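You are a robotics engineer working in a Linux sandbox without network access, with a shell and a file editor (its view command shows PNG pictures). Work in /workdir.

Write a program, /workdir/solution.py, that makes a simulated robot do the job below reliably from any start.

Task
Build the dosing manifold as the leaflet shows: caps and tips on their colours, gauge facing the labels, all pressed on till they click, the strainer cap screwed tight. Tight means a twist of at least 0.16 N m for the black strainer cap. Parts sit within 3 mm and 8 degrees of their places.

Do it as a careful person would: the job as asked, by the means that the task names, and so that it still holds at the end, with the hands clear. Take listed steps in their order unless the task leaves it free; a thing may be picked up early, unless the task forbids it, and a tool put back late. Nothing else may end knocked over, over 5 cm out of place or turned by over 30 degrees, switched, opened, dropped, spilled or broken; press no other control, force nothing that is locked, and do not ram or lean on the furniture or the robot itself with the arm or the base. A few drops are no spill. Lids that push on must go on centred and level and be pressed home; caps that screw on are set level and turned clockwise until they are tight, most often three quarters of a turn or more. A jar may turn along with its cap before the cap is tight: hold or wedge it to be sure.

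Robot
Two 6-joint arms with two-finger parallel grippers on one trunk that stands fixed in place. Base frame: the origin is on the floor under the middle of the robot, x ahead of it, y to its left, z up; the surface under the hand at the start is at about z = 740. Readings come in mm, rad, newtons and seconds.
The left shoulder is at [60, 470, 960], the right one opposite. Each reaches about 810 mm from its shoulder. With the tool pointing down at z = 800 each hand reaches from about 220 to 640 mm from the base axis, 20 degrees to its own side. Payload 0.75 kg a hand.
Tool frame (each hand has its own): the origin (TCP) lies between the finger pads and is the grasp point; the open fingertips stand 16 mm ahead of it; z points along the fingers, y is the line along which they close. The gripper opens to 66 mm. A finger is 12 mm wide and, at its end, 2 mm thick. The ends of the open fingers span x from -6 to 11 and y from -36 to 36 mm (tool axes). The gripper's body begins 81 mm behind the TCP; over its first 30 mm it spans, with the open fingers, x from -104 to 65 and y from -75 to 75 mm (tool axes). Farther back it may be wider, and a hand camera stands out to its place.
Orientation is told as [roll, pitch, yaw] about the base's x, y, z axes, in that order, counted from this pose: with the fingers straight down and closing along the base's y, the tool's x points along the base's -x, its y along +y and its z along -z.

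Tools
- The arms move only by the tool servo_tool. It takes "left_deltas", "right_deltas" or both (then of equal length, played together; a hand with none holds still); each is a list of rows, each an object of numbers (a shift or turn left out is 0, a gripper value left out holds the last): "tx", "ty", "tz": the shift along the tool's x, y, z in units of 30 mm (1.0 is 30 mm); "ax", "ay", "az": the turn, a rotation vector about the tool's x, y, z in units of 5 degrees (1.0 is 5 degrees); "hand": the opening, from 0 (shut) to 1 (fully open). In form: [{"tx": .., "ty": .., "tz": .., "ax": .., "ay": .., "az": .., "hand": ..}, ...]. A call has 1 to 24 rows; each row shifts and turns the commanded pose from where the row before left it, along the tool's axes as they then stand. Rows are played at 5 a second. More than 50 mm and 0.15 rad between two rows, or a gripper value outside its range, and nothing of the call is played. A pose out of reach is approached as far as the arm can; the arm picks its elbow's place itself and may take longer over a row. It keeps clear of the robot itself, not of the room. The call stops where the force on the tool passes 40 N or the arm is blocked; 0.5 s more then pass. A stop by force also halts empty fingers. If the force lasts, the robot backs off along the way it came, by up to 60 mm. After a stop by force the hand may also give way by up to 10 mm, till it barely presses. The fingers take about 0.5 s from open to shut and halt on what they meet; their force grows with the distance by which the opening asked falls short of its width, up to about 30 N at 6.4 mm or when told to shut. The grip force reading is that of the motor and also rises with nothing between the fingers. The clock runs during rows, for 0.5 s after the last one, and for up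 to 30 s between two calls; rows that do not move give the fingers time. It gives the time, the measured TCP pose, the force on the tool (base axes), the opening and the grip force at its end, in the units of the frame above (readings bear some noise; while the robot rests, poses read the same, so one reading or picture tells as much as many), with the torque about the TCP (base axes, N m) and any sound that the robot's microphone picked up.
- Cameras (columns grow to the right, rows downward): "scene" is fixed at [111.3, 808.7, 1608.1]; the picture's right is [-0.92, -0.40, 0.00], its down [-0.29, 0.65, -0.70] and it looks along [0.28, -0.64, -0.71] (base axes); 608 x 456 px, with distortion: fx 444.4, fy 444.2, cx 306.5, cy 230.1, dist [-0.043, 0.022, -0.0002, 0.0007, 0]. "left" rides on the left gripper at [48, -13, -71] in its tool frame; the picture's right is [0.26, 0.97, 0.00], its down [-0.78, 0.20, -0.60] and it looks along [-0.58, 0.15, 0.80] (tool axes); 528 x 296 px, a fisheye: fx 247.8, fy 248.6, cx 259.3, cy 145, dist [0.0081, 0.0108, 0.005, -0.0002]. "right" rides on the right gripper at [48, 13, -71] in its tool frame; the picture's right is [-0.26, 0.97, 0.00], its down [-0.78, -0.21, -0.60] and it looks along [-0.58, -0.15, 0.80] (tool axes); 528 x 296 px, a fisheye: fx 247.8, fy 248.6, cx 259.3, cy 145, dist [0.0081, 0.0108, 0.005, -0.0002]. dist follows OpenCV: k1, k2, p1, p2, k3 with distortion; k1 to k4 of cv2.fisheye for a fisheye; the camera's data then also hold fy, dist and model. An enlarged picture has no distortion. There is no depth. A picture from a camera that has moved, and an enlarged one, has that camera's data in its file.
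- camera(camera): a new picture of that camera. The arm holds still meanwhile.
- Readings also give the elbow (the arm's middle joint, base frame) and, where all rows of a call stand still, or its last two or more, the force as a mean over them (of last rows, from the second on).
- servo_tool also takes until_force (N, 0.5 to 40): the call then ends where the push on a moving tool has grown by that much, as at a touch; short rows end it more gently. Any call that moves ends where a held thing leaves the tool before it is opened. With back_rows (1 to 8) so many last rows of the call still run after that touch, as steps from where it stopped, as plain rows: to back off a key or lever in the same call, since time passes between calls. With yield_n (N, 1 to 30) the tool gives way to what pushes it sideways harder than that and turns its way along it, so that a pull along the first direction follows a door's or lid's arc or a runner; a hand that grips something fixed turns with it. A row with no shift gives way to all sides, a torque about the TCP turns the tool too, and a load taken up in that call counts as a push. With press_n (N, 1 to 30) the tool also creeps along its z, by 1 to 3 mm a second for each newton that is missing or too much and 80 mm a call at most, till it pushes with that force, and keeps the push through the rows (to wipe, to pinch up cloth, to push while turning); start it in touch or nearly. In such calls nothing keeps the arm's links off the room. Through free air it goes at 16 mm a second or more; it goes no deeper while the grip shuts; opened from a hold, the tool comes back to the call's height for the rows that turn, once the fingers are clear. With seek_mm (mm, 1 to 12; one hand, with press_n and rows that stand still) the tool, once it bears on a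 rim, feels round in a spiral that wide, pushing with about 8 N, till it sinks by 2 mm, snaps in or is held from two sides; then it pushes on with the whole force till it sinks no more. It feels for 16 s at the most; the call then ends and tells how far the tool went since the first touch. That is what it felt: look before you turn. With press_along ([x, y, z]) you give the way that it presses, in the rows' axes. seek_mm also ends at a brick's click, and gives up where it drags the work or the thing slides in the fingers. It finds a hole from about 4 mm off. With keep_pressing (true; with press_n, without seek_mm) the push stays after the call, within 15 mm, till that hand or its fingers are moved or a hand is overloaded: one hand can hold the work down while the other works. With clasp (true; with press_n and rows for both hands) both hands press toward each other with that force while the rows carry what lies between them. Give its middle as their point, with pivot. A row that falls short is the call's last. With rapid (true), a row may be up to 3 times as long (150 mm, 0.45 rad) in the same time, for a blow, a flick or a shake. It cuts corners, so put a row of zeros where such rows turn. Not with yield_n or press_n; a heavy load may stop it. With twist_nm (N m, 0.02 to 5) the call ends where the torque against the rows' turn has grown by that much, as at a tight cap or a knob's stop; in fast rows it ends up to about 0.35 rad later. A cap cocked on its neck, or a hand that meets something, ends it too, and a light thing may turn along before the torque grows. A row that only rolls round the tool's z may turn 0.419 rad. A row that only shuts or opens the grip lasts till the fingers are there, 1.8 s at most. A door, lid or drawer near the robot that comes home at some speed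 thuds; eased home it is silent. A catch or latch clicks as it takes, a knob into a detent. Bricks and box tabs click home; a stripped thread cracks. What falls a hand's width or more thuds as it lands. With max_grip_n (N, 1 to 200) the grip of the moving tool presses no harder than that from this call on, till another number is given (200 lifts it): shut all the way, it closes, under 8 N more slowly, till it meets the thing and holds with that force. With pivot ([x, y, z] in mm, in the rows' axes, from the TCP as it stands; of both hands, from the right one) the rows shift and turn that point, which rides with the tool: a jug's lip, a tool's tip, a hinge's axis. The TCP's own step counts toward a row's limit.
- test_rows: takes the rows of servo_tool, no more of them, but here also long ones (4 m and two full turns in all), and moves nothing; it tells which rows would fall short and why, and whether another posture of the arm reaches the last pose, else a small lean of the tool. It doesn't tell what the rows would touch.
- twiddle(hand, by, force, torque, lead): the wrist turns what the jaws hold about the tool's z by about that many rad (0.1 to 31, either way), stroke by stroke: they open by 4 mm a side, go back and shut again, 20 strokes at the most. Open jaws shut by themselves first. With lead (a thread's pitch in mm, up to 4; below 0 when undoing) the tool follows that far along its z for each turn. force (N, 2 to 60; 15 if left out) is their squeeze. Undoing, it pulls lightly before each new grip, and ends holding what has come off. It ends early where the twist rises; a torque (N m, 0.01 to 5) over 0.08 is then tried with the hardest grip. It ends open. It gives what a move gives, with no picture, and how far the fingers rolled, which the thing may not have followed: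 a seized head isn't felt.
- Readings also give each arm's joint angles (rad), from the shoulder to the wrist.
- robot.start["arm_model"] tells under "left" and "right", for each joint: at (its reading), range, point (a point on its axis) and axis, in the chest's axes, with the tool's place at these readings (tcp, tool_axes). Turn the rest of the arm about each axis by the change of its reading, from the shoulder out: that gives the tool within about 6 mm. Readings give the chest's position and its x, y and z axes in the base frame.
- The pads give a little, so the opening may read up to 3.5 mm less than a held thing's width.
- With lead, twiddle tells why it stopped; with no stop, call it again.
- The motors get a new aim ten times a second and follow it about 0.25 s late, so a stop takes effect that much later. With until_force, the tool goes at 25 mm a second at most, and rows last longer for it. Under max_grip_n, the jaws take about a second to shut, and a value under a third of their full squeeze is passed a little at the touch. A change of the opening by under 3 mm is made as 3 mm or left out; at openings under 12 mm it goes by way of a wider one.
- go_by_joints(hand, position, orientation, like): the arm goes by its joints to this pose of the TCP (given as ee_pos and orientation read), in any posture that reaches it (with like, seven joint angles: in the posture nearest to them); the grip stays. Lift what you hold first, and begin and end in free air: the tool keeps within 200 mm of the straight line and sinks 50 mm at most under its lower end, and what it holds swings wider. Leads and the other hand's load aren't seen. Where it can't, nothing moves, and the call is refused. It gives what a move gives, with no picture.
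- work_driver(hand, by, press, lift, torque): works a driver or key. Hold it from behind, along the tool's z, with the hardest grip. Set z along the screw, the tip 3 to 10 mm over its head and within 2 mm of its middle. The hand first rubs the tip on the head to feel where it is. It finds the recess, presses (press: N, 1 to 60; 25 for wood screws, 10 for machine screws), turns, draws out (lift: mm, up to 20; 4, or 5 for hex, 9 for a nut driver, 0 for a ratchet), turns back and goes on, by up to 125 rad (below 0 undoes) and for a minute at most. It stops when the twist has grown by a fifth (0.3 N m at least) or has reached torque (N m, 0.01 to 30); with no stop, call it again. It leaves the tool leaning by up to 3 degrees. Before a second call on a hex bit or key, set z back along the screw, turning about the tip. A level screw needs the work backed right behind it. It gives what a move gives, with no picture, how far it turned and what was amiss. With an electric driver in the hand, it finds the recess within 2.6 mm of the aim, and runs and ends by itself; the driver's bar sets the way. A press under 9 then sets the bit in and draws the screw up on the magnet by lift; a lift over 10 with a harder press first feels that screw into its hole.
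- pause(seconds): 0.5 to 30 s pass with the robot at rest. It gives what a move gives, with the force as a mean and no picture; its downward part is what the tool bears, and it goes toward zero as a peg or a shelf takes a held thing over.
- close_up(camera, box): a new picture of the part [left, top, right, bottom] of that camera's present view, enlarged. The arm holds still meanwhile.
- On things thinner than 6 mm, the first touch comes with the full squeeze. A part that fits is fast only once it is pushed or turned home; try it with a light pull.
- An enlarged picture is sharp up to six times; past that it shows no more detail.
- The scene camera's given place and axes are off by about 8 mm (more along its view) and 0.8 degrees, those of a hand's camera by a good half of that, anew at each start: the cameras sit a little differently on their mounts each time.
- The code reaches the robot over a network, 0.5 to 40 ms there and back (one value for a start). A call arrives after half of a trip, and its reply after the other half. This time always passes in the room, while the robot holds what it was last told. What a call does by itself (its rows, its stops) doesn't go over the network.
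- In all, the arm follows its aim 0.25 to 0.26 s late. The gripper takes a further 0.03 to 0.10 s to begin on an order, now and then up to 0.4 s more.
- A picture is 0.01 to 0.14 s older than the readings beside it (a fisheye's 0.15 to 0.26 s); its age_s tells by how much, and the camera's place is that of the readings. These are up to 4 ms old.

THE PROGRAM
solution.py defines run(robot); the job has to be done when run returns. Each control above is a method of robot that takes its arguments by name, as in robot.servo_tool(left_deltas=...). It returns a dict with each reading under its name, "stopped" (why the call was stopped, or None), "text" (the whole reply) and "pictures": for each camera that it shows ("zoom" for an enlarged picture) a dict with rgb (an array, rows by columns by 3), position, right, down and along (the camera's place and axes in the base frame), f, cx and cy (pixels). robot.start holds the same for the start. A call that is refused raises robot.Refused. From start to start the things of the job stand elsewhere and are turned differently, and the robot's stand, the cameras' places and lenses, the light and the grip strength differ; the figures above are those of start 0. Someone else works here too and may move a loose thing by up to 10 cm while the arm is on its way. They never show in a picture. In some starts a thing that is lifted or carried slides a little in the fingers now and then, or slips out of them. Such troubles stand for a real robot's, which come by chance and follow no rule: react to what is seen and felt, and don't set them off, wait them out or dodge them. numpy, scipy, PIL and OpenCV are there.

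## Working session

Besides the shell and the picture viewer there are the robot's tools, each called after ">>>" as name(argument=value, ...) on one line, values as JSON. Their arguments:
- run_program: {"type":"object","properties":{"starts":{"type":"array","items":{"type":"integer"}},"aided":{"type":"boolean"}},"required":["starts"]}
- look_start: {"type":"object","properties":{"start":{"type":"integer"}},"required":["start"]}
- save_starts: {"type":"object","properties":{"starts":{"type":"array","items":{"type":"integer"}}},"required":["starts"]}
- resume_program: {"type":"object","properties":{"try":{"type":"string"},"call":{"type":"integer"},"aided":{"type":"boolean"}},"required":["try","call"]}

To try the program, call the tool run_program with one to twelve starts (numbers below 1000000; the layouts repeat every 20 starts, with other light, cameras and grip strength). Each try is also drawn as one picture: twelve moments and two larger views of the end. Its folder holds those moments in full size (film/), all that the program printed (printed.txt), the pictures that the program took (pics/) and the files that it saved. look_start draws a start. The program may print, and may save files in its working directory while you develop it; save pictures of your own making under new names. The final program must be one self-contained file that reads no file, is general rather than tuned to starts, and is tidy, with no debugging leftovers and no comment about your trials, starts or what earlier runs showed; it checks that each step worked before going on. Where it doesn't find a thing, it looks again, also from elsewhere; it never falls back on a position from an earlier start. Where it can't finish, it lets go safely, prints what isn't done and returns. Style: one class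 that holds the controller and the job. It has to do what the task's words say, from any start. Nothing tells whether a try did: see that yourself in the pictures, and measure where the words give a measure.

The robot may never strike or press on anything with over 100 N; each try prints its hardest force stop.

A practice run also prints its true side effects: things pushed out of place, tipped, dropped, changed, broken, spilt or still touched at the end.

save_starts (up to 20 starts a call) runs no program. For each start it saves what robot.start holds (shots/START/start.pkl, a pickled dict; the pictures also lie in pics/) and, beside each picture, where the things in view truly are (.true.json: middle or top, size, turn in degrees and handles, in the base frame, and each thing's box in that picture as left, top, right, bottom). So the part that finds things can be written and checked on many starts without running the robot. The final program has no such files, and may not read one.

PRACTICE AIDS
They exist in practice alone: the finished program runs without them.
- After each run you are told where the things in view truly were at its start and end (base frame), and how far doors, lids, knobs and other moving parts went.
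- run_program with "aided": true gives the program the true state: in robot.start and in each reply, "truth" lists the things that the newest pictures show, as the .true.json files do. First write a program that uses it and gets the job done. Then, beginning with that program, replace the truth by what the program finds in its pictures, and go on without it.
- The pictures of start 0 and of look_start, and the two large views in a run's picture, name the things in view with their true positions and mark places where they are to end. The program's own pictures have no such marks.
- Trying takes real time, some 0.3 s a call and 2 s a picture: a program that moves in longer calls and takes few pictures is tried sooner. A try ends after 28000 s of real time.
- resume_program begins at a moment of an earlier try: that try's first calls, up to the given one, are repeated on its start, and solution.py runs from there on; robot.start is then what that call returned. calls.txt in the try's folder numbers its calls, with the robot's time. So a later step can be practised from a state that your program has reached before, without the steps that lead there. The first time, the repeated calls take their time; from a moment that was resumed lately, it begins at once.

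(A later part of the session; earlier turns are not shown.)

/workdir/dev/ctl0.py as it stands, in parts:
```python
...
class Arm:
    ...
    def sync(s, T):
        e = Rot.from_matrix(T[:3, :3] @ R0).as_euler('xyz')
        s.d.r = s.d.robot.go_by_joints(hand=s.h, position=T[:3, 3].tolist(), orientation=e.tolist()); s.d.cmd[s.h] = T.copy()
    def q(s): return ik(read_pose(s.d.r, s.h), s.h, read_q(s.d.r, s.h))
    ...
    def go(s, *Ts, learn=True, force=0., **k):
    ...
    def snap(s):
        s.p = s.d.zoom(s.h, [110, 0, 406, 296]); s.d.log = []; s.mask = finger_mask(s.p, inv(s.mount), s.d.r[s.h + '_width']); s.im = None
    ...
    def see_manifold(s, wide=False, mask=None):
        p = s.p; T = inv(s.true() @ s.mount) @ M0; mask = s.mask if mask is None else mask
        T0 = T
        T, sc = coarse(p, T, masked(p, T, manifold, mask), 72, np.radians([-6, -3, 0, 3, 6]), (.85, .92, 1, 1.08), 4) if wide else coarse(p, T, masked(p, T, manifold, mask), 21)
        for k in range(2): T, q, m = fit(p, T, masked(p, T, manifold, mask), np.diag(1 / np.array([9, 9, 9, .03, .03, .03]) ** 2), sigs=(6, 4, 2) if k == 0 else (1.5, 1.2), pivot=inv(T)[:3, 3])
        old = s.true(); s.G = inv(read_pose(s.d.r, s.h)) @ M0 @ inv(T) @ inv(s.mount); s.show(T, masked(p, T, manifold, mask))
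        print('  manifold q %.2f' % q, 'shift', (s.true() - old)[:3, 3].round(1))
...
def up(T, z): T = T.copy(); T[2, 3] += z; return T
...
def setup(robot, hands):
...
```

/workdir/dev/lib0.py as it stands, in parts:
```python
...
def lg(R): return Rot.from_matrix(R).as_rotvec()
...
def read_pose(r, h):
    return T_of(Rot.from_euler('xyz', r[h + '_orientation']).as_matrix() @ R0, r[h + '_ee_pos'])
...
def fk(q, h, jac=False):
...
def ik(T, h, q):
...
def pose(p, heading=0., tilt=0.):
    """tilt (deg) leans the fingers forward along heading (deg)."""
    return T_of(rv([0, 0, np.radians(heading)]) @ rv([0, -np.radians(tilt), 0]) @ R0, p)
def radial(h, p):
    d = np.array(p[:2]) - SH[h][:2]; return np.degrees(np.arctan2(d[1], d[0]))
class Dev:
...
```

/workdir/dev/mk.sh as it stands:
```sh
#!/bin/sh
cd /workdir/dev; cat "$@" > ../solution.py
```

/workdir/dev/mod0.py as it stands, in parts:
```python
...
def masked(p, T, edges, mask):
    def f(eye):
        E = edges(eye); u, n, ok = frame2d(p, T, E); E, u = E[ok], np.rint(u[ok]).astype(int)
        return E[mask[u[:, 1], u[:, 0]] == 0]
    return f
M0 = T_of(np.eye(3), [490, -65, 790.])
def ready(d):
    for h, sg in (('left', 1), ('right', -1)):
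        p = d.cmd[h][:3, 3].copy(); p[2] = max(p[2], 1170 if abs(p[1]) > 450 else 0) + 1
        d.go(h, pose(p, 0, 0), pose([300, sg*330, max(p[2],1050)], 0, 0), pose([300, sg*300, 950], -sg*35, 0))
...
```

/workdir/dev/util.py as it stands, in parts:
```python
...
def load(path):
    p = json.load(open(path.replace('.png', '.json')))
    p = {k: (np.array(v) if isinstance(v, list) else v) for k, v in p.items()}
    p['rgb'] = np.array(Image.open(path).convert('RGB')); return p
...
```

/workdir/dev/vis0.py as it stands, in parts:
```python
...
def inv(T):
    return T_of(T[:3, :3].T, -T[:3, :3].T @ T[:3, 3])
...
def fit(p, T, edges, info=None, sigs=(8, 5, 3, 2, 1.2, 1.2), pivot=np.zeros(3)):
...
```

View /tmp/a.png

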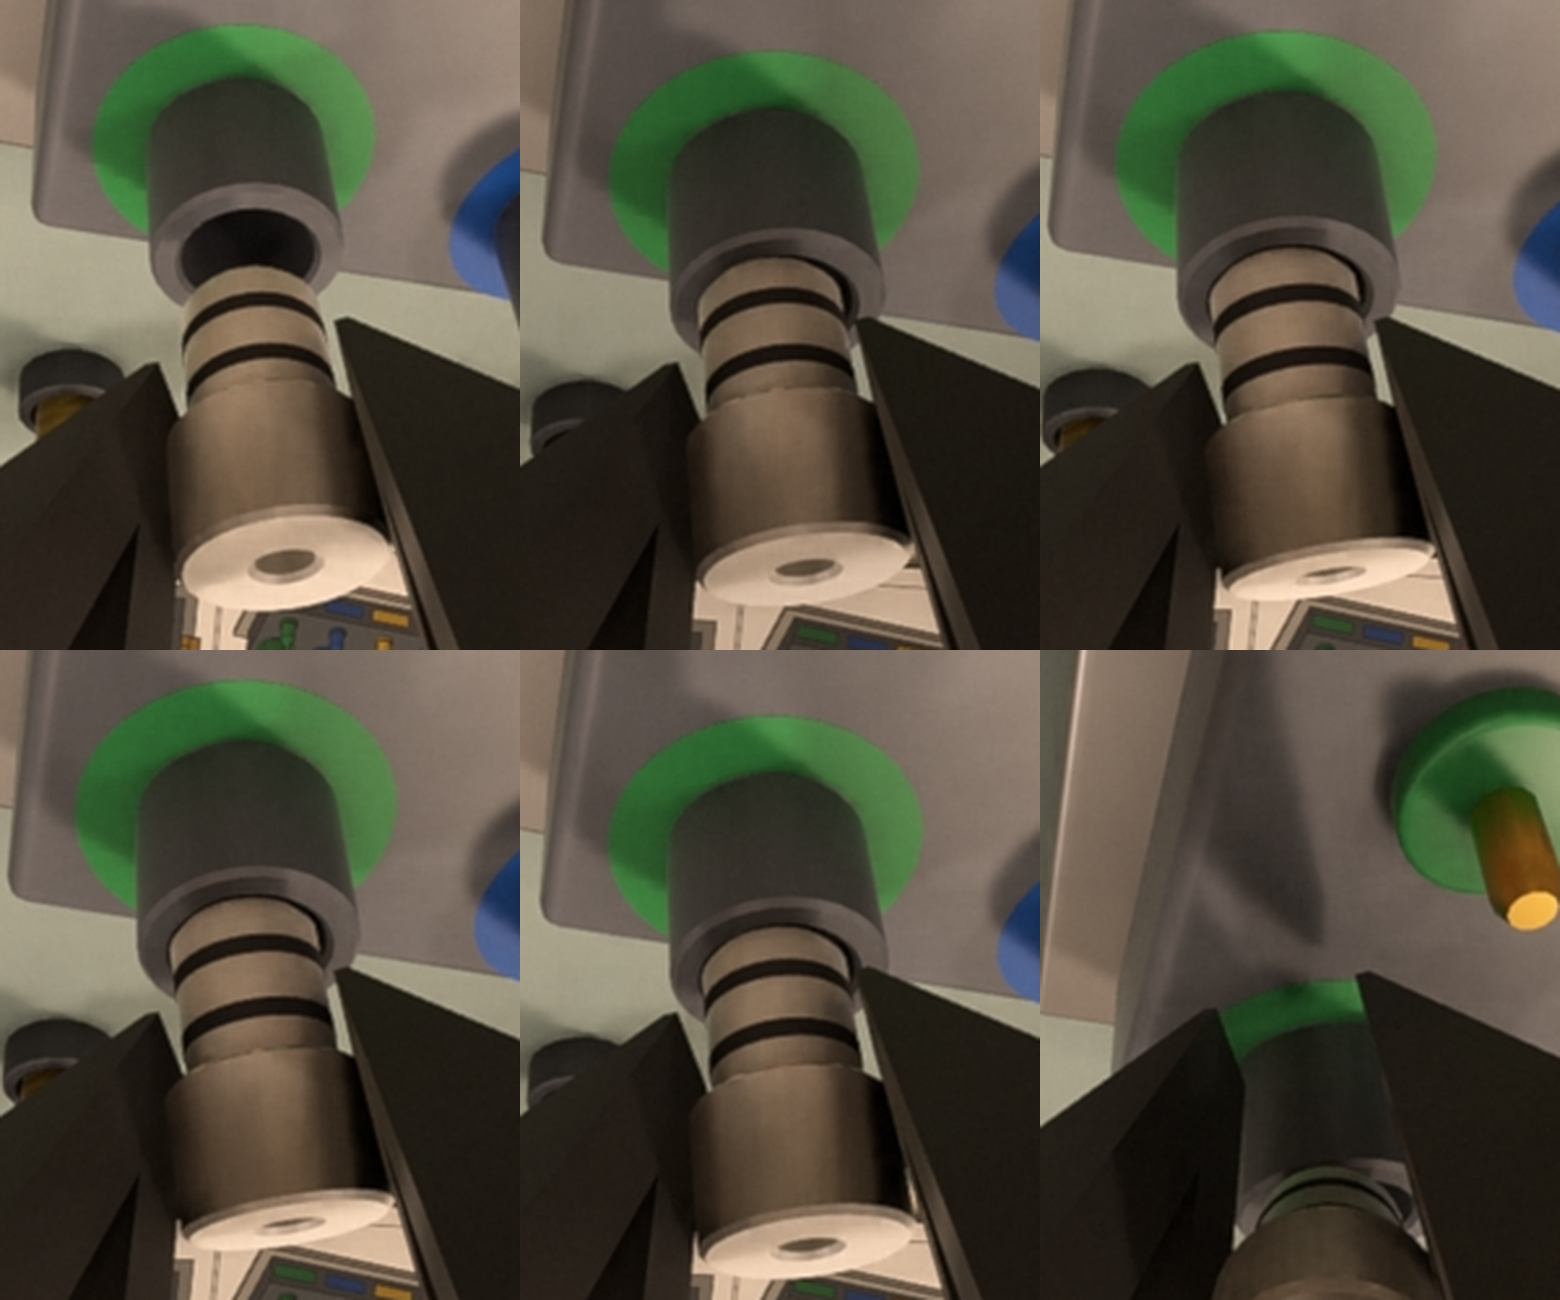

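```bash
cd /workdir; cat dev/e4.py dev/an4.py; cat runs/010_start0/pics/012_zoom.json; cat dev/geo2.py
```

```text
def run(robot):
    d = Dev(robot); ready(d); out = []
    rng = np.random.default_rng(0)
    for h, sg in (('right', -1), ('left', 1)):
        mount = calib_mount(d, h)
        Ps = [([450,-150,930], 0), ([450,-275,860], 20), ([450,-350,880], 10), ([520,-320,850], 30), ([590,-300,850], 30), ([590,-200,880], 20), ([570,-100,880], 40), ([490,-170,870], 20), ([490,-110,870], 5), ([490,-60,870], 30), ([490,0,880], 35), ([480,40,880], 40), ([440,-60,860], 20), ([400,-100,900], 0)]
        if h == 'left': Ps = [([420,100,930], 0), ([450,220,860], 20), ([450,145,880], 10), ([520,180,850], 30), ([590,180,850], 30), ([590,90,850], 40), ([460,50,880], 0), ([460,50,860], 20), ([490,0,870], 30), ([480,-50,880], 40), ([440,-100,870], 40), ([380,0,900], 0)]
        for P, tilt in Ps:
            T = pose(P, radial(h, P) + rng.uniform(-15, 15) * (tilt < 35), tilt); U = T.copy(); U[2,3] += 25
            d.go(h, U, T, wait=1); p = d.zoom(h, [80, 0, 436, 296]); out.append((h, mount, d.cmd[h].copy(), dict(d.r), p))
        d.go(h, pose([400, sg*100, 940], -sg*35, 10), pose([300, sg*300, 950], -sg*35, 0))
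    pickle.dump(out, open('out.pkl', 'wb'))
from geo import *
import glob
exec(open('mod0.py').read())
np.set_printoptions(linewidth=220, suppress=True)
G.update({'top': 789.76, 'xs': 512.97, 'xb': 466.99, 'y0': -64.95, 'pitch': 56.04, 'ring': 19.48, 'sr': 12.32, 'sz': 808.99, 'bore': 8.46, 'dr': 9.36, 'dz': 793.18, 'br': 2.96, 'bz': 805.42, 'br2': 1.99, 'pr': 12.61, 'pz': 804.94, 'pbore': 9.54, 'gr': 9.11, 'gz': 793.24, 'gtz': 805.19, 'gr2': 1.64, 'gbr': 2.9, 'capr': 16.34, 'capz': 789.13, 'tipr': 6.97, 'tipz': 764.94, 'tipr2': 2.65, 'tipz2': 775.21, 'insr': 10.19, 'insr2': 10.14, 'insz': 781.63, 'holr': 12.01, 'holz': 758.0, 'blr': 17.2, 'blz': 785.82, 'strr': 8.73, 'strz': 781.0})
res = []
for run in sorted(glob.glob('../runs/*'))[-2:]:
    dq = {}
    for h, mount, cmd, r, p in pickle.load(open(run + '/out.pkl', 'rb')):
        R = read_pose(r, h); qr = ik(R, h, read_q(r, h)); mask = finger_mask(p, inv(mount), 66)
        T = inv(fk(qr + dq.get(h, 0), h) @ mount); ed = lambda eye: model(G, eye)
        T, sc = coarse(p, T, masked(p, T, ed, mask), 21 if h in dq else 60, (0,) if h in dq else np.radians([-6, -3, 0, 3, 6]), (1,) if h in dq else (.92, 1, 1.08), 3)
        for sg in ((8, 6, 4, 3), (2, 1.2)): T, q, m = fit(p, T, masked(p, T, ed, mask), sigs=sg, pivot=inv(T)[:3, 3])
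        true = inv(T) @ inv(mount); qt = ik(true, h, qr)
        if q > .7: dq[h] = qt - qr; res.append((run, h, qr, true, cmd))
        print(h[0], '%.2f' % q, qr.round(2), ((qt - qr) * 1000).round(1), (true[:3, 3] - R[:3, 3]).round(1), np.degrees(lg(true[:3, :3] @ R[:3, :3].T)).round(2))
pickle.dump(res, open('err.pkl', 'wb'))
{"position": [535.7, -283.2, 839.9], "right": [-0.1006, 0.9848, 0.1415], "down": [0.4792, -0.0767, 0.8743], "along": [0.8719, 0.1558, -0.4643], "f": 336.9, "cx": 266.8, "cy": 257.0, "age_s": 0.202}import geo
from geo import *
L = [list(e) for e in pickle.load(open('/tmp/init.pkl', 'rb'))]
hid = geo.hidden
def full(g, eye):
    box = {}
    def fake(P, e, S): box['m'] = ~hid(P, e, S) if g is G else None; return np.zeros(len(P), bool)
    geo.hidden = fake; E = model(g, eye); geo.hidden = hid
    return E, box['m']
keys = [k for k in G if k not in ('sr2', 'bx1', 'bz1')]
G0 = dict(G)
for it, sig in enumerate([5, 4, 3, 3, 2, 2, 1.5, 1.2, 1.2]):
    N = len(keys) + 6 * len(L); H = np.eye(N) * 1e-3; b = np.zeros(N); st = []
    for k, key in enumerate(keys):
        s = {'floor': .001}.get(key, 3.); H[k, k] += 1 / s**2; b[k] += (G0[key] - G[key]) / s**2
    for i, (cam, p, r, T) in enumerate(L):
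        eye = inv(T)[:3, 3]; E, m = full(G, eye); u, n, ok = frame2d(p, T, E); m &= ok
        g = cv2.GaussianBlur(p['rgb'].max(2), (0, 0), 1); dark = cv2.morphologyEx((g < 60).astype(np.uint8), cv2.MORPH_OPEN, np.ones((3,3)))
        nl, lab, stats, _ = cv2.connectedComponentsWithStats(dark); big = cv2.dilate(np.isin(lab, [j for j in range(1, nl) if stats[j, 4] > 9000]).astype(np.uint8), np.ones((9, 9)))
        m[m] &= big[u[m, 1].astype(int), u[m, 0].astype(int)] == 0
        u, n = u[m], n[m]; off, w = match(p, u, n, E[m, 9:], sig)
        J = np.zeros((m.sum(), N))
        for k, key in enumerate(keys):
            g = dict(G); g[key] += 1e-5; E2, _ = full(g, eye)
            if len(E2) == len(E): J[:, k] = ((pix(p, app(T, E2[m, :3])) - u) * n).sum(1) / 1e-5
        X = app(T, E[m, :3]); Jx = np.stack([((pix(p, X + .01 * T[:3, k]) - u) * n).sum(1) / .01 for k in range(3)], 1)
        J[:, len(keys) + 6 * i:][:, :6] = np.c_[Jx, np.cross(E[m, :3] - eye, Jx)]
        s = max(.35, sig / 2); W = w / (1 + (off / s) ** 2) / s**2
        H += J.T @ (J * W[:, None]); b += J.T @ (W * off); st.append(np.median(abs(off[w > .5])))
    dx = np.linalg.solve(H, b) * (1.5 if it < 7 else 1)
    for k, key in enumerate(keys): G[key] += dx[k]
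    for i, e in enumerate(L):
        d = dx[len(keys) + 6 * i:][:6]; R = rv(d[3:]); eye = inv(e[3])[:3, 3]; e[3] = e[3] @ T_of(R, d[:3] + eye - R @ eye)
    print(it, np.round(st, 2))
sd = np.sqrt(np.diag(np.linalg.inv(H)))
print({k: (round(float(G[k]), 2)) for j, k in enumerate(keys)})
for cam, p, r, T in L:
    print(cam, (inv(T)[:3, 3] - p['position']).round(1), np.degrees(lg((inv(T) @ inv(cam_T(p)))[:3, :3])).round(2))
sheet([draw(L[i][1], L[i][3], model(G, inv(L[i][3])[:3, 3]), k=2) for i in (4, 11)], '/tmp/a.png', 2, .9)
```

```bash
cd /workdir/dev; cat > e6.py <<'E'
def run(robot):
    d, A = setup(robot, ['right']); a = A['right']; h = 'right'; out = []
    def rec(tag, pic=False):
        if pic:
            a.snap(); G0 = a.G.copy()
            T = inv(a.true() @ a.mount) @ M0
            for k in range(2): T, q, m = fit(a.p, T, masked(a.p, T, manifold, a.mask), np.diag(1 / np.array([9, 9, 9, .03, .03, .03]) ** 2), sigs=(8, 6, 4, 2) if k == 0 else (1.5, 1.2), pivot=inv(T)[:3, 3])
            true = M0 @ inv(T) @ inv(a.mount)
        out.append((tag, ik(d.cmd[h], h, a.q()), a.q(), read_pose(d.r, h), true if pic else None, d.r[h + '_contact_force'], d.r['t']))
    for P, tilt in (([505, -125, 865], 25), ([480, 30, 875], 38)):
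        T = pose(P, radial(h, P), tilt); a.go(up(T, 30), T); d.r = robot.pause(seconds=.5); a.snap(); a.see_manifold(); a.go(up(T, 30), T)
        C = d.cmd[h].copy()
        for i in range(6):
            d.go(h, up(C, 30), C); rec('rep', True); d.r = robot.pause(seconds=.5); rec('rep+', True)
        q0 = ik(C, h, a.q()); amp = np.array([12, 30, -18, 12, 12, 12]) * 1e-3
        for s in list(np.linspace(0, -1.5, 13)) + list(np.linspace(-1.5, 0, 13))[1:]:
            d.go(h, fk(q0 + s * amp * [1, 1, 1, 1, 1, 1], h), wait=2); rec('hys', True)
    pickle.dump(out, open('out.pkl', 'wb'))
E
./mk.sh lib0.py vis0.py mod0.py ctl0.py e6.py
```

```text
(no output)
```

>>> run_program(starts=[0])

```text
start 0: the program ran to its end; ended at 104 s after 162 calls; force stops 0; side effects: none; picture: runs/011_start0/film.png
truly, at the start (base frame, mm): white venturi insert middle [615.0, 205.0, 766.0], turned -90.0 degrees; white venturi insert middle [615.0, 140.0, 766.0], turned -90.0 degrees; white venturi insert middle [615.0, -270.0, 766.0], turned -90.0 degrees; white venturi insert middle [615.0, -335.0, 766.0], turned -90.0 degrees; steel mesh strainer middle [625.0, 60.0, 766.0], turned -90.0 degrees; red valve cap middle [450.0, -275.0, 770.0], turned -90.0 degrees; red metering tip middle [525.0, 220.0, 763.0], turned -90.0 degrees; yellow valve cap middle [450.0, 145.0, 770.0], turned -90.0 degrees; yellow metering tip middle [525.0, -350.0, 763.0], turned -90.0 degrees; blue valve cap middle [450.0, -350.0, 770.0], turned -90.0 degrees; blue metering tip middle [525.0, 150.0, 763.0], turned -90.0 degrees; green valve cap middle [450.0, 220.0, 770.0], turned -90.0 degrees; green metering tip middle [525.0, -280.0, 763.0], turned -90.0 degrees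; black strainer cap middle [625.0, -65.0, 769.0], turned -90.0 degrees; pressure gauge middle [625.0, -185.0, 784.0], turned -90.0 degrees; orange towel middle [542.0, -520.0, 763.0], its own corners [[518.0, -564.0, 743.0], [651.0, -635.0, 751.0], [655.0, -569.0, 765.0], [405.0, -508.0, 743.0]], 26% lying open
truly, at the end (base frame, mm): white venturi insert middle [615.0, 205.0, 766.0], turned -90.0 degrees; white venturi insert middle [615.0, 140.0, 766.0], turned -90.0 degrees; white venturi insert middle [615.0, -335.0, 766.0], turned -90.0 degrees; steel mesh strainer middle [625.0, 60.0, 766.0], turned -90.0 degrees; red valve cap middle [450.0, -275.0, 770.0], turned -90.0 degrees; red metering tip middle [525.0, 220.0, 763.0], turned -90.0 degrees; yellow valve cap middle [450.0, 145.0, 770.0], turned -90.0 degrees; blue valve cap middle [450.0, -350.0, 770.0], turned -90.0 degrees; blue metering tip middle [525.0, 150.0, 763.0], turned -90.0 degrees; green valve cap middle [450.0, 220.0, 770.0], turned -90.0 degrees; black strainer cap middle [625.0, -65.0, 769.0], turned -90.0 degrees; pressure gauge middle [625.0, -185.0, 784.0], turned -90.0 degrees; manifold block middle [490.0, -62.0, 780.0], turned -90.0 degrees; dosing manifold kit board middle [540.0, -65.0, 751.0], turned -90.0 degrees; teal work t-shirt middle [561.0, 394.0, 786.0], its own corners (two of the hem, then the upper outer ends) [[604.0, 492.0, 742.0], [585.0, 460.0, 741.0], [521.0, 490.0, 770.0], [536.0, 490.0, 744.0]], the middle of its top edge [539.0, 335.0, 819.0], 12% lying open; manifold leaflet middle [812.0, -54.0, 873.0], turned -92.0 degrees
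right mount 0.993693275953594 [ 50.33  14.91 -61.79] 336.9
  go err [ -4.1  -1.3 -12.2] F [-10.7, -9.2, -1.0] w 65.9 
  manifold q 0.96 shift [ -5.  -10.    0.4]
  go err [-0.7 -3.1 -5. ] F [1.8, 1.3, 4.2] w 65.9 
  manifold q 0.95 shift [6.7 8.8 0.1]
  go err [-1.2  0.3 -0.6] F [1.3, 0.5, 3.6] w 65.9 
  go err [-3.6  2.2 -6. ] F [-2.8, -3.3, 3.1] w 65.9 
  manifold q 0.95 shift [-0.6 -0.7 -1.4]
  go err [ 4.5 -1.6 -1.4] F [2.1, 2.4, 4.1] w 65.9
```

```bash
cd /workdir/dev; cat > an6.py <<'E'
from lib0 import *
import sys
np.set_printoptions(linewidth=220, suppress=True, precision=1, floatmode='fixed')
out = pickle.load(open(sys.argv[1] + '/out.pkl', 'rb'))
ref=None
for i,(tag, qc, q, R, true, F, t) in enumerate(out):
    if i%37==0: ref=(qc,q,R,true); print()
    print('%-4s'%tag, 'cmd',(qc-ref[0])*1e3, 'q',(q-ref[1])*1e3, 'p',R[:3,3]-ref[2][:3,3], 'true-read', true[:3,3]-R[:3,3], F)
E
python3 an6.py ../runs/011_start0
```

```text
rep  cmd [0.0 0.0 0.0 0.0 0.0 0.0] q [0.0 0.0 0.0 0.0 0.0 0.0] p [0.0 0.0 0.0] true-read [ 0.6 -1.5 -2.7] [2.1, 1.4, 5.2]
rep+ cmd [-0.0 -0.0  0.0  0.0 -0.0 -0.0] q [ 0.2  1.2  1.6 -0.1 -3.8  0.2] p [ 0.0  0.1 -0.9] true-read [ 1.2 -0.5 -2.8] [2.2, 0.7, 4.5]
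rep  cmd [ 0.0 -0.0  0.0 -0.0 -0.0  0.0] q [ 0.8  0.6  2.2 -0.4  1.2  1.1] p [-1.0 -0.3 -1.2] true-read [ 0.7 -1.2 -1.6] [2.6, 1.1, 5.7]
rep+ cmd [ 0.0 -0.0  0.0 -0.0 -0.0  0.0] q [ 1.5  1.4  2.5 -1.0  0.0  2.2] p [-1.2  0.0 -1.7] true-read [ 1.4 -0.7 -2.9] [0.6, 0.7, 4.9]
rep  cmd [-0.0 -0.0  0.0  0.0 -0.0 -0.0] q [ 1.7  0.9  6.9 -3.8 -3.7  3.7] p [-1.6 -0.6 -2.6] true-read [ 0.5 -1.1 -2.1] [2.5, 1.8, 4.7]
rep+ cmd [-0.0 -0.0  0.0  0.0 -0.0 -0.0] q [ 1.6  0.8  8.8 -3.7 -7.6  3.6] p [-1.5 -0.6 -2.9] true-read [ 1.4 -0.4 -2.8] [0.7, 1.8, 3.7]
rep  cmd [ 0.0 -0.0  0.0 -0.0 -0.0 -0.0] q [ 1.3  1.4  4.5 -3.5 -1.8  3.2] p [-1.2 -0.5 -2.2] true-read [ 0.7 -0.9 -2.2] [2.5, 2.4, 4.4]
rep+ cmd [-0.0 -0.0  0.0  0.0 -0.0 -0.0] q [ 1.3  2.1  5.9 -3.5 -3.9  3.1] p [-1.3 -0.6 -2.9] true-read [ 1.4 -0.4 -2.8] [-0.7, 1.0, 3.6]
rep  cmd [-0.0 -0.0  0.0  0.0 -0.0 -0.0] q [ 2.0  7.5  5.8 -4.6 -9.3  7.3] p [-1.1 -0.1 -5.4] true-read [ 0.3 -1.3  0.1] [1.4, 1.4, 4.6]
rep+ cmd [-0.0 -0.0  0.0  0.0 -0.0 -0.0] q [  1.7   9.3   6.7  -4.3 -12.0   6.8] p [-1.0 -0.2 -6.5] true-read [ 1.3 -0.3 -2.8] [2.1, 0.1, 5.0]
rep  cmd [ 0.0 -0.0  0.0  0.0 -0.0 -0.0] q [ 2.2  9.6  1.2 -4.8 -6.8  7.7] p [-0.5  0.5 -5.2] true-read [ 0.2 -1.4 -2.7] [2.7, 1.7, 5.1]
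rep+ cmd [-0.0 -0.0  0.0  0.0 -0.0 -0.0] q [ 2.4 10.5  1.2 -4.9 -7.7  8.0] p [-0.5  0.6 -5.6] true-read [ 1.4 -0.6 -2.9] [1.9, 0.9, 4.5]
hys  cmd [ 0.0 -0.0  0.0  0.0 -0.0 -0.0] q [ 2.2 10.5  2.6 -4.7 -9.2  7.6] p [-0.6  0.4 -6.0] true-read [ 1.4 -0.5 -2.9] [0.8, 0.3, 5.7]
hys  cmd [-1.5 -3.8  2.3 -1.5 -1.5 -1.5] q [  1.6  10.6   3.9  -3.6 -10.5   3.4] p [-0.6  0.1 -6.4] true-read [ 1.3 -0.5 -2.8] [-2.9, -2.1, 1.5]
hys  cmd [-3.0 -7.5  4.5 -3.0 -3.0 -3.0] q [ 1.4 10.6  4.5 -7.2 -7.9  2.7] p [-0.8 -0.7 -6.8] true-read [ 1.3 -0.4 -2.7] [-1.3, -1.3, 0.6]
hys  cmd [ -4.5 -11.3   6.8  -4.5  -4.5  -4.5] q [-1.0 10.6  4.1 -4.7 -5.5 -4.1] p [-0.4 -1.7 -6.9] true-read [ 1.6 -0.8 -2.8] [0.7, 1.2, -0.8]
hys  cmd [ -6.0 -15.0   9.0  -6.0  -6.0  -6.0] q [-5.0 10.5  3.9 -5.1 -5.1 -7.3] p [ 1.0 -3.5 -6.8] true-read [ 1.3 -0.4 -2.8] [1.5, 1.3, -2.8]
hys  cmd [ -7.5 -18.8  11.3  -7.5  -7.5  -7.5] q [ -5.2   9.7   4.5  -3.5  -8.9 -10.7] p [ 1.4 -3.1 -6.2] true-read [ 1.5 -0.5 -3.1] [7.9, 6.9, -1.5]
hys  cmd [ -9.0 -22.5  13.5  -9.0  -9.0  -9.0] q [-10.5  10.6   3.2 -10.1  -7.4 -11.8] p [ 3.7 -6.0 -6.4] true-read [ 0.6  0.6 -2.8] [11.1, 7.3, -2.0]
hys  cmd [-10.5 -26.3  15.8 -10.5 -10.5 -10.5] q [ -9.5   9.8   4.1 -15.5  -7.6  -9.2] p [ 3.6 -6.2 -6.3] true-read [ 1.4 -0.5 -2.8] [10.5, 8.3, -3.8]
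hys  cmd [-12.0 -30.0  18.0 -12.0 -12.0 -12.0] q [-11.4   9.2   4.9 -14.0  -7.7 -12.1] p [ 4.0 -7.0 -6.2] true-read [ 1.4 -0.4 -2.8] [10.6, 8.2, -5.7]
hys  cmd [-13.5 -33.8  20.3 -13.5 -13.5 -13.5] q [-13.2   3.2  15.9  -9.2 -16.7 -19.4] p [ 3.2 -8.2 -5.9] true-read [ 1.5 -0.4 -3.1] [13.6, 10.4, -4.7]
hys  cmd [-15.0 -37.5  22.5 -15.0 -15.0 -15.0] q [-13.2   1.4  16.4  -9.3 -17.3 -19.4] p [ 3.3 -8.1 -5.0] true-read [ 1.5 -0.5 -3.0] [10.8, 8.2, -5.7]
hys  cmd [-16.5 -41.3  24.8 -16.5 -16.5 -16.5] q [-15.1  -7.2  21.3 -11.5 -16.6 -21.1] p [ 3.4 -9.7 -2.0] true-read [ 1.3 -0.3 -3.0] [11.3, 9.4, -3.8]
hys  cmd [-18.0 -45.0  27.0 -18.0 -18.0 -18.0] q [-18.4  -7.8  22.3  -9.8 -19.0 -26.3] p [  4.5 -10.9  -1.8] true-read [ 1.2 -0.5 -3.0] [7.4, 5.7, -6.4]
hys  cmd [-16.5 -41.3  24.8 -16.5 -16.5 -16.5] q [-18.4  -8.3  22.0  -9.8 -18.3 -26.3] p [  4.5 -10.9  -1.5] true-read [ 1.2 -0.5 -3.0] [10.3, 7.8, -3.3]
hys  cmd [-15.0 -37.5  22.5 -15.0 -15.0 -15.0] q [-18.6  -8.3  20.6  -8.8 -14.8 -28.2] p [  4.4 -11.0  -1.3] true-read [ 1.2 -0.5 -3.1] [-1.5, -0.4, -4.8]
hys  cmd [-13.5 -33.8  20.3 -13.5 -13.5 -13.5] q [-16.2  -9.7  23.0  -8.8 -17.8 -24.3] p [  3.5 -10.0  -1.1] true-read [ 1.5 -0.4 -2.9] [0.2, -1.6, -2.2]
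hys  cmd [-12.0 -30.0  18.0 -12.0 -12.0 -12.0] q [-14.3  -9.2  17.1 -12.0 -10.5 -18.1] p [ 3.5 -9.1  0.0] true-read [ 1.4 -0.3 -2.9] [-8.0, -6.7, -2.1]
hys  cmd [-10.5 -26.3  15.8 -10.5 -10.5 -10.5] q [-12.1  -9.0  17.6 -10.2 -13.1 -17.7] p [ 2.9 -7.8  0.0] true-read [ 1.4 -0.4 -2.7] [-5.3, -2.8, -1.3]
hys  cmd [ -9.0 -22.5  13.5  -9.0  -9.0  -9.0] q [-11.2  -8.4  16.0 -14.3 -12.2 -11.7] p [ 3.1 -7.6  0.1] true-read [ 1.3 -0.4 -2.7] [-8.5, -6.1, 0.9]
hys  cmd [ -7.5 -18.8  11.3  -7.5  -7.5  -7.5] q [-10.8  -8.2  13.6  -7.6  -8.0 -16.9] p [ 2.5 -6.8  0.5] true-read [ 1.6 -0.3 -2.9] [-10.0, -8.3, 0.8]
hys  cmd [ -6.0 -15.0   9.0  -6.0  -6.0  -6.0] q [-10.0  -5.2  13.5  -8.8  -9.9 -12.5] p [ 2.4 -6.5 -1.0] true-read [ 1.4 -0.4 -2.7] [-10.7, -8.4, -0.1]
hys  cmd [ -4.5 -11.3   6.8  -4.5  -4.5  -4.5] q [ -9.5  -1.6  11.1  -2.1  -9.1 -17.5] p [ 2.0 -5.5 -2.2] true-read [ 1.4 -0.5 -2.7] [-11.3, -8.4, 0.9]
hys  cmd [-3.0 -7.5  4.5 -3.0 -3.0 -3.0] q [ -7.8   4.5   9.6  -1.4  -7.8 -14.8] p [ 1.1 -4.9 -5.2] true-read [ 1.3 -0.4 -2.8] [-7.7, -6.6, 1.4]
hys  cmd [-1.5 -3.8  2.3 -1.5 -1.5 -1.5] q [ -5.8   7.6   7.5  -3.0  -7.8 -11.6] p [ 0.8 -3.9 -6.2] true-read [ 1.2 -0.7 -3.0] [-11.7, -9.2, 1.1]
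hys  cmd [-0.0 -0.0  0.0  0.0 -0.0 -0.0] q [-1.5 10.0  6.7 -2.5 -7.5 -6.4] p [-0.7 -2.0 -7.3] true-read [ 1.4 -0.6 -2.8] [-11.4, -8.2, 0.8]

rep  cmd [0.0 0.0 0.0 0.0 0.0 0.0] q [0.0 0.0 0.0 0.0 0.0 0.0] p [0.0 0.0 0.0] true-read [ 0.9 -0.6 -2.8] [5.9, 6.4, 1.7]
rep+ cmd [ 0.0 -0.0  0.0 -0.0 -0.0  0.0] q [-0.0  0.3  0.2  0.0 -0.5 -0.0] p [ 0.0  0.0 -0.2] true-read [ 1.1 -0.3 -4.1] [4.9, 7.6, 2.3]
rep  cmd [ 0.0  0.0 -0.0 -0.0  0.0  0.0] q [ 0.7 -5.2  1.5 -3.7  1.8  5.3] p [-0.2 -0.1  2.6] true-read [ 0.5 -1.0 -4.0] [5.2, 7.1, 2.6]
rep+ cmd [ 0.0  0.0 -0.0 -0.0  0.0  0.0] q [ 0.8 -5.0  2.1 -3.8  0.9  5.5] p [-0.3 -0.1  2.3] true-read [ 1.1 -0.4 -4.1] [4.7, 6.2, 1.9]
rep  cmd [ 0.0  0.0 -0.0 -0.0  0.0  0.0] q [ -0.3 -10.9   8.6   4.5  -0.7  -4.2] p [-1.0 -0.8  3.7] true-read [ 0.4 -1.1 -4.4] [4.2, 6.1, 3.0]
rep+ cmd [ 0.0 -0.0  0.0 -0.0 -0.0  0.0] q [ -0.4 -10.7  14.9   4.9  -6.3  -4.8] p [-1.5 -1.5  1.7] true-read [ 1.0 -0.2 -4.1] [4.5, 5.8, 1.7]
rep  cmd [ 0.0  0.0 -0.0  0.0  0.0 -0.0] q [ -0.1 -10.9   3.2   2.0   3.6  -1.9] p [-0.4 -0.3  5.3] true-read [ 0.5 -0.8 -3.7] [3.8, 5.9, 3.1]
rep+ cmd [ 0.0  0.0 -0.0  0.0  0.0 -0.0] q [ -0.1 -10.9   4.4   2.0   2.5  -1.9] p [-0.5 -0.4  5.0] true-read [ 1.1 -0.3 -4.1] [0.0, 0.2, 2.5]
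rep  cmd [-0.0  0.0 -0.0  0.0  0.0 -0.0] q [ -1.1 -11.1  -4.4   5.2   6.5  -5.5] p [0.9 0.7 8.2] true-read [ 0.1 -0.9 -3.9] [2.0, 4.2, 4.4]
rep+ cmd [-0.0  0.0 -0.0  0.0  0.0 -0.0] q [ -1.1 -10.9  -3.0   5.2   4.9  -5.5] p [0.8 0.6 7.7] true-read [ 1.0 -0.3 -4.0] [2.5, 3.0, 3.9]
rep  cmd [-0.0  0.0 -0.0  0.0  0.0 -0.0] q [ -0.9 -10.6  -9.8   4.6   9.4  -4.8] p [1.4 1.5 9.7] true-read [ 0.3 -1.3 -4.7] [2.1, 2.7, 4.7]
rep+ cmd [-0.0  0.0 -0.0  0.0  0.0 -0.0] q [-1.1 -7.9 -9.4  5.1  8.3 -5.4] p [1.4 1.3 7.9] true-read [ 1.2 -0.3 -3.7] [3.3, 2.6, 4.1]
hys  cmd [-0.0  0.0 -0.0  0.0  0.0 -0.0] q [-1.1 -7.7 -8.0  5.1  6.7 -5.4] p [1.3 1.2 7.4] true-read [ 1.2 -0.4 -3.8] [2.3, 2.9, 4.5]
hys  cmd [-1.5 -3.7  2.2 -1.5 -1.5 -1.5] q [-1.6 -8.1 -6.8  5.8  5.9 -6.5] p [1.4 0.9 7.3] true-read [ 1.0 -0.3 -4.1] [-2.7, -3.7, 1.2]
hys  cmd [-3.0 -7.5  4.5 -3.0 -3.0 -3.0] q [ -3.7  -7.4  -4.5   8.8  -1.0 -10.7] p [2.5 0.5 6.8] true-read [ 1.1 -0.2 -4.0] [4.5, 5.4, 3.0]
hys  cmd [ -4.5 -11.2   6.7  -4.5  -4.5  -4.5] q [ -3.9  -7.5  -3.2   9.2  -2.2 -11.3] p [2.5 0.3 6.5] true-read [ 1.0 -0.2 -4.0] [2.7, 2.9, 0.2]
hys  cmd [ -6.0 -15.0   9.0  -6.0  -6.0  -6.0] q [-3.3 -7.5 -3.8  2.5 -0.6 -6.5] p [2.6 0.1 6.5] true-read [ 1.1 -0.5 -4.3] [5.0, 7.7, -0.7]
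hys  cmd [ -7.5 -18.7  11.2  -7.5  -7.5  -7.5] q [ -5.4  -6.5  -1.2   5.3   0.8 -12.8] p [ 2.8 -1.4  4.6] true-read [ 0.8 -0.3 -4.1] [7.7, 9.8, -0.3]
hys  cmd [ -9.0 -22.5  13.5  -9.0  -9.0  -9.0] q [ -5.5  -8.4  11.4   0.4  -6.8 -14.0] p [ 1.9 -3.3  1.7] true-read [ 1.1 -0.4 -4.2] [11.7, 13.2, -2.0]
hys  cmd [-10.5 -26.2  15.7 -10.5 -10.5 -10.5] q [ -8.4  -8.9  12.2  -2.2  -5.1 -13.9] p [ 3.2 -5.0  1.5] true-read [ 1.3 -0.2 -4.0] [3.2, 4.6, -4.4]
hys  cmd [-12.0 -30.0  18.0 -12.0 -12.0 -12.0] q [-10.0  -9.2  11.4   1.1  -6.0 -21.2] p [ 4.0 -5.2  2.1] true-read [ 1.2 -0.3 -4.1] [8.2, 10.1, -4.4]
hys  cmd [-13.5 -33.7  20.2 -13.5 -13.5 -13.5] q [-10.7  -9.8  11.2  -7.0  -5.2 -13.0] p [ 4.9 -6.0  2.5] true-read [ 0.6  0.2 -4.2] [13.7, 15.9, -4.9]
hys  cmd [-15.0 -37.5  22.5 -15.0 -15.0 -15.0] q [-10.8 -13.0  13.9 -15.6  -7.7  -7.7] p [ 5.5 -6.6  3.8] true-read [ 1.3 -0.3 -4.1] [12.1, 14.9, -5.5]
hys  cmd [-16.5 -41.2  24.7 -16.5 -16.5 -16.5] q [-11.9 -20.8  23.0 -16.4 -18.0 -12.5] p [ 6.0 -7.3  6.5] true-read [ 1.3 -0.3 -4.2] [12.2, 13.6, -3.9]
hys  cmd [-18.0 -45.0  27.0 -18.0 -18.0 -18.0] q [-16.1 -22.3  20.5 -12.9 -15.1 -21.1] p [ 8.0 -8.6  8.1] true-read [ 0.8 -0.3 -4.1] [9.8, 11.1, -5.4]
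hys  cmd [-16.5 -41.2  24.7 -16.5 -16.5 -16.5] q [-16.4 -23.4  22.5 -12.4 -18.0 -21.7] p [ 8.1 -8.7  8.4] true-read [ 0.9 -0.4 -4.0] [10.3, 12.1, -2.9]
hys  cmd [-15.0 -37.5  22.5 -15.0 -15.0 -15.0] q [-16.3 -24.3  23.1 -12.4 -17.7 -21.7] p [ 8.0 -8.8  8.7] true-read [ 1.1 -0.3 -4.1] [2.5, 1.7, -4.0]
hys  cmd [-13.5 -33.7  20.2 -13.5 -13.5 -13.5] q [-15.3 -24.3  21.8 -14.1 -11.4 -19.4] p [ 7.2 -8.9  8.4] true-read [ 1.1 -0.5 -4.2] [-1.4, -1.8, -3.2]
hys  cmd [-12.0 -30.0  18.0 -12.0 -12.0 -12.0] q [-11.3 -24.9  21.1 -15.7 -10.1 -11.2] p [ 5.4 -7.3  8.9] true-read [ 1.0 -0.2 -4.0] [-5.6, -7.2, -3.1]
hys  cmd [-10.5 -26.2  15.7 -10.5 -10.5 -10.5] q [-11.1 -24.8  17.3 -14.5  -6.3 -10.6] p [ 5.5 -6.8  9.9] true-read [ 1.1 -0.2 -3.9] [-4.6, -5.9, -1.2]
hys  cmd [ -9.0 -22.5  13.5  -9.0  -9.0  -9.0] q [ -8.7 -24.5  15.8 -14.2  -5.0  -7.4] p [ 4.4 -5.6 10.2] true-read [ 1.2 -0.3 -4.0] [-4.6, -5.4, 0.2]
hys  cmd [ -7.5 -18.7  11.2  -7.5  -7.5  -7.5] q [ -8.5 -24.4  11.1  -6.3  -2.5  -8.1] p [ 4.3 -4.4 11.7] true-read [ 1.2 -0.3 -3.9] [-10.2, -12.2, 1.4]
hys  cmd [ -6.0 -15.0   9.0  -6.0  -6.0  -6.0] q [ -7.1 -22.3   9.1  -5.5  -0.6  -9.3] p [ 3.6 -3.7 10.9] true-read [ 1.2 -0.3 -4.0] [-6.1, -6.4, 2.9]
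hys  cmd [ -4.5 -11.2   6.7  -4.5  -4.5  -4.5] q [ -5.2 -19.1   8.8  -2.3   3.4  -9.0] p [ 1.9 -3.3  8.4] true-read [ 1.2 -0.3 -4.1] [-11.0, -12.3, 0.5]
hys  cmd [-3.0 -7.5  4.5 -3.0 -3.0 -3.0] q [ -2.9 -15.7   9.2  -2.3   1.7  -4.1] p [ 0.7 -2.4  6.3] true-read [ 1.0 -0.1 -4.1] [-7.3, -10.5, 2.8]
hys  cmd [-1.5 -3.7  2.2 -1.5 -1.5 -1.5] q [ -2.2 -11.7   9.0   4.4   0.7  -4.0] p [-0.2 -1.8  3.9] true-read [ 1.1 -0.2 -3.8] [-9.2, -10.6, 2.4]
hys  cmd [-0.0  0.0 -0.0  0.0  0.0 -0.0] q [ 1.1 -9.8  8.5 -0.0 -2.7  2.4] p [-1.2 -0.3  3.3] true-read [ 1.8 -0.9 -4.1] [-5.1, -6.4, 3.8]
```

```bash
cd /workdir/dev; cat > e7.py <<'E'
def run(robot):
    np.set_printoptions(linewidth=220, suppress=True, precision=1, floatmode='fixed')
    d = Dev(robot); ready(d); h = 'right'; a = Arm(d, h)
    P = [505, -125, 880]; T = pose(P, radial(h, P), 25); a.sync(T)
    def st():
        d.r = robot.pause(seconds=.8); R = read_pose(d.r, h); return np.r_[R[:3, 3] - T[:3, 3], 1e3 * lg(R[:3, :3] @ T[:3, :3].T)]
    q0 = ik(T, h, a.q()); amp = np.array([12, -40, -18, 12, 12, 12]) * 1e-3
    U = fk(q0 + amp, h); print('U', U[:3, 3] - T[:3, 3])
    X = []
    for i in range(8): a.sync(U); a.sync(T); X.append(st())
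    print('joints: mean', np.mean(X, 0), 'sd', np.std(X, 0), d.r['t']); print(np.array(X))
    for name, Ts, step in (('1 zig', [U, T], 40), ('1 zig fine', [U, T], 4), ('8 zig', [U, T] * 8, 40), ('wide', [up(U, 100), U, T], 40)):
        X = []
        for i in range(14): a.sync(U); a.sync(T); d.go(h, *Ts, step=step); X.append(st())
        print(name, 'mean', np.mean(X, 0), 'sd', np.std(X, 0))
    for s in list(np.linspace(0, 1.2, 13)) + list(np.linspace(1.2, 0, 13))[1:]:
        if s == 0: a.sync(U); a.sync(T)
        t = d.r['t']; a.sync(fk(q0 + s * amp, h)); t = d.r['t'] - t; x = st(); print('%.1f' % t, s * amp * 1e3, (a.q() - q0) * 1e3, x[:3])
E
./mk.sh lib0.py vis0.py mod0.py ctl0.py e7.py
```

```text
(no output)
```

>>> run_program(starts=[0])

```text
start 0: the program ran to its end; ended at 393 s after 305 calls; force stops 0; side effects: none; picture: runs/012_start0/film.png
truly, at the start (base frame, mm): white venturi insert middle [615.0, 205.0, 766.0], turned -90.0 degrees; white venturi insert middle [615.0, 140.0, 766.0], turned -90.0 degrees; white venturi insert middle [615.0, -270.0, 766.0], turned -90.0 degrees; white venturi insert middle [615.0, -335.0, 766.0], turned -90.0 degrees; steel mesh strainer middle [625.0, 60.0, 766.0], turned -90.0 degrees; red valve cap middle [450.0, -275.0, 770.0], turned -90.0 degrees; red metering tip middle [525.0, 220.0, 763.0], turned -90.0 degrees; yellow valve cap middle [450.0, 145.0, 770.0], turned -90.0 degrees; yellow metering tip middle [525.0, -350.0, 763.0], turned -90.0 degrees; blue valve cap middle [450.0, -350.0, 770.0], turned -90.0 degrees; blue metering tip middle [525.0, 150.0, 763.0], turned -90.0 degrees; green valve cap middle [450.0, 220.0, 770.0], turned -90.0 degrees; green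 metering tip middle [525.0, -280.0, 763.0], turned -90.0 degrees; black strainer cap middle [625.0, -65.0, 769.0], turned -90.0 degrees; pressure gauge middle [625.0, -185.0, 784.0], turned -90.0 degrees; orange towel middle [542.0, -520.0, 763.0], its own corners [[518.0, -564.0, 743.0], [651.0, -635.0, 751.0], [655.0, -569.0, 765.0], [405.0, -508.0, 743.0]], 26% lying open
truly, at the end (base frame, mm): white venturi insert middle [615.0, 205.0, 766.0], turned -90.0 degrees; white venturi insert middle [615.0, 140.0, 766.0], turned -90.0 degrees; white venturi insert middle [615.0, -270.0, 766.0], turned -90.0 degrees; white venturi insert middle [615.0, -335.0, 766.0], turned -90.0 degrees; steel mesh strainer middle [625.0, 60.0, 766.0], turned -90.0 degrees; red valve cap middle [450.0, -275.0, 770.0], turned -90.0 degrees; red metering tip middle [525.0, 220.0, 763.0], turned -90.0 degrees; yellow valve cap middle [450.0, 145.0, 770.0], turned -90.0 degrees; blue valve cap middle [450.0, -350.0, 770.0], turned -90.0 degrees; blue metering tip middle [525.0, 150.0, 763.0], turned -90.0 degrees; green valve cap middle [450.0, 220.0, 770.0], turned -90.0 degrees; green metering tip middle [525.0, -280.0, 763.0], turned -90.0 degrees; black strainer cap middle [625.0, -65.0, 769.0], turned -90.0 degrees; pressure gauge middle [625.0, -185.0, 784.0], turned -90.0 degrees; manifold block middle [490.0, -62.0, 780.0], turned -90.0 degrees; dosing manifold kit board middle [540.0, -65.0, 751.0], turned -90.0 degrees
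2.3]
1 zig fine mean [-2.4 -0.4 -5.5 -6.2  9.4  2.5] sd [0.6 0.8 0.8 3.6 3.0 2.0]
8 zig mean [-2.5 -0.5 -5.6 -5.7 10.8  0.9] sd [1.2 1.7 1.5 3.4 1.3 1.7]
wide mean [-2.0 -0.1 -5.4 -5.6 10.1  1.2] sd [1.3 1.5 1.1 2.5 1.0 2.1]
0.7 [ 0.0 -0.0 -0.0  0.0  0.0  0.0] [1.9 8.8 0.7 2.5 2.9 1.2] [-2.0  0.2 -5.4]
0.7 [ 1.2 -4.0 -1.8  1.2  1.2  1.2] [ 1.0  8.6  2.5  0.3  3.2 -0.7] [-2.0 -0.8 -6.0]
0.7 [ 2.4 -8.0 -3.6  2.4  2.4  2.4] [ 1.3  9.4  0.9 -0.5  6.1  1.1] [-2.1 -0.8 -6.1]
0.8 [  3.6 -12.0  -5.4   3.6   3.6   3.6] [ 2.7  8.8  1.8 -1.4  8.7  3.1] [-3.1 -0.7 -6.3]
0.7 [  4.8 -16.0  -7.2   4.8   4.8   4.8] [2.5 8.2 1.3 8.8 6.9 0.6] [-3.4  0.6 -5.6]
0.8 [  6.0 -20.0  -9.0   6.0   6.0   6.0] [ 2.4  7.8 -0.5  9.5 12.0 -0.8] [-3.7  0.4 -5.2]
0.7 [  7.2 -24.0 -10.8   7.2   7.2   7.2] [ 5.9  8.0 -2.0  9.4 12.2  6.1] [-4.6  2.2 -4.8]
0.8 [  8.4 -28.0 -12.6   8.4   8.4   8.4] [ 6.6  6.8 -6.0  8.9 17.5  7.1] [-4.5  2.7 -3.1]
0.7 [  9.6 -32.0 -14.4   9.6   9.6   9.6] [ 6.5  3.3 -5.3 11.9 12.2  4.7] [-3.9  3.6 -1.0]
0.7 [ 10.8 -36.0 -16.2  10.8  10.8  10.8] [ 8.2  0.3 -5.7 12.0 13.5  4.3] [-4.4  4.4  0.7]
0.7 [ 12.0 -40.0 -18.0  12.0  12.0  12.0] [ 8.9 -4.6 -6.8 11.4 14.6  5.4] [-4.2  5.0  3.8]
0.7 [ 13.2 -44.0 -19.8  13.2  13.2  13.2] [10.5 -7.4 -8.9 13.4 18.5  5.4] [-4.8  6.0  5.8]
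0.7 [ 14.4 -48.0 -21.6  14.4  14.4  14.4] [ 11.3 -11.9  -9.1  11.3  17.1   7.6] [-4.4  6.5  8.5]
0.7 [ 13.2 -44.0 -19.8  13.2  13.2  13.2] [ 11.6 -11.8 -11.2  12.7  16.1   8.6] [-4.0  7.3  9.3]
0.8 [ 12.0 -40.0 -18.0  12.0  12.0  12.0] [ 11.7 -13.6 -10.0  11.1  14.7   9.9] [-3.9  7.2 10.0]
0.7 [ 10.8 -36.0 -16.2  10.8  10.8  10.8] [ 11.7 -14.1  -8.6  11.0   9.8   9.9] [-3.5  7.5 10.2]
0.7 [  9.6 -32.0 -14.4   9.6   9.6   9.6] [ 10.1 -13.6  -8.6  15.0   9.5   3.6] [-3.2  7.2 10.0]
0.7 [  8.4 -28.0 -12.6   8.4   8.4   8.4] [ 10.4 -14.3  -7.5   9.1  11.0   5.7] [-3.3  6.4  9.8]
0.8 [  7.2 -24.0 -10.8   7.2   7.2   7.2] [ 10.2 -13.1  -8.5   9.2   9.8   5.4] [-2.9  6.6  9.6]
0.7 [  6.0 -20.0  -9.0   6.0   6.0   6.0] [  7.7 -12.9  -2.8  11.0   7.0   1.7] [-3.1  4.9  7.7]
0.8 [  4.8 -16.0  -7.2   4.8   4.8   4.8] [  5.3 -10.9  -2.9  12.4   7.1  -3.2] [-2.5  3.9  6.6]
0.7 [  3.6 -12.0  -5.4   3.6   3.6   3.6] [ 5.6 -5.7 -2.3  5.7  6.3  4.9] [-2.4  3.1  3.5]
0.8 [ 2.4 -8.0 -3.6  2.4  2.4  2.4] [ 4.3 -2.0  0.2  5.7  3.1  2.7] [-2.3  2.2  0.8]
0.7 [ 1.2 -4.0 -1.8  1.2  1.2  1.2] [2.8 2.6 1.4 6.7 1.2 0.6] [-2.2  1.4 -2.1]
0.8 [ 0.0 -0.0 -0.0  0.0  0.0  0.0] [ 3.2  7.3  0.4 -4.2  6.6  9.3] [-2.3 -0.2 -4.8]
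```

```bash
cd /workdir; cat runs/012_start0/printed.txt | head -16
```

```text
U [-0.6 10.2 28.2]
joints: mean [-2.0 -0.3 -4.6 -3.7 10.7 -1.2] sd [0.2 0.4 0.5 1.6 1.3 2.0] 31.2
[[-1.7  0.1 -4.3 -6.3  8.2  0.5]
 [-2.2 -0.3 -4.7 -2.7 11.0  0.6]
 [-1.9 -1.2 -5.8 -4.7 12.0  2.2]
 [-2.2  0.0 -4.2 -5.4 11.4 -3.2]
 [-1.8 -0.2 -4.1 -3.9 12.5 -3.4]
 [-2.4 -0.3 -4.9 -2.7 11.0 -1.4]
 [-1.8 -0.1 -4.4 -2.1 10.2 -1.4]
 [-2.1 -0.1 -4.6 -1.5  9.4 -3.4]]
1 zig mean [-3.8 -0.9 -7.6 -7.4 14.3  0.8] sd [1.3 0.9 1.6 2.3 2.9 2.3]
1 zig fine mean [-2.4 -0.4 -5.5 -6.2  9.4  2.5] sd [0.6 0.8 0.8 3.6 3.0 2.0]
8 zig mean [-2.5 -0.5 -5.6 -5.7 10.8  0.9] sd [1.2 1.7 1.5 3.4 1.3 1.7]
wide mean [-2.0 -0.1 -5.4 -5.6 10.1  1.2] sd [1.3 1.5 1.1 2.5 1.0 2.1]
0.7 [ 0.0 -0.0 -0.0  0.0  0.0  0.0] [1.9 8.8 0.7 2.5 2.9 1.2] [-2.0  0.2 -5.4]
0.7 [ 1.2 -4.0 -1.8  1.2  1.2  1.2] [ 1.0  8.6  2.5  0.3  3.2 -0.7] [-2.0 -0.8 -6.0]
```

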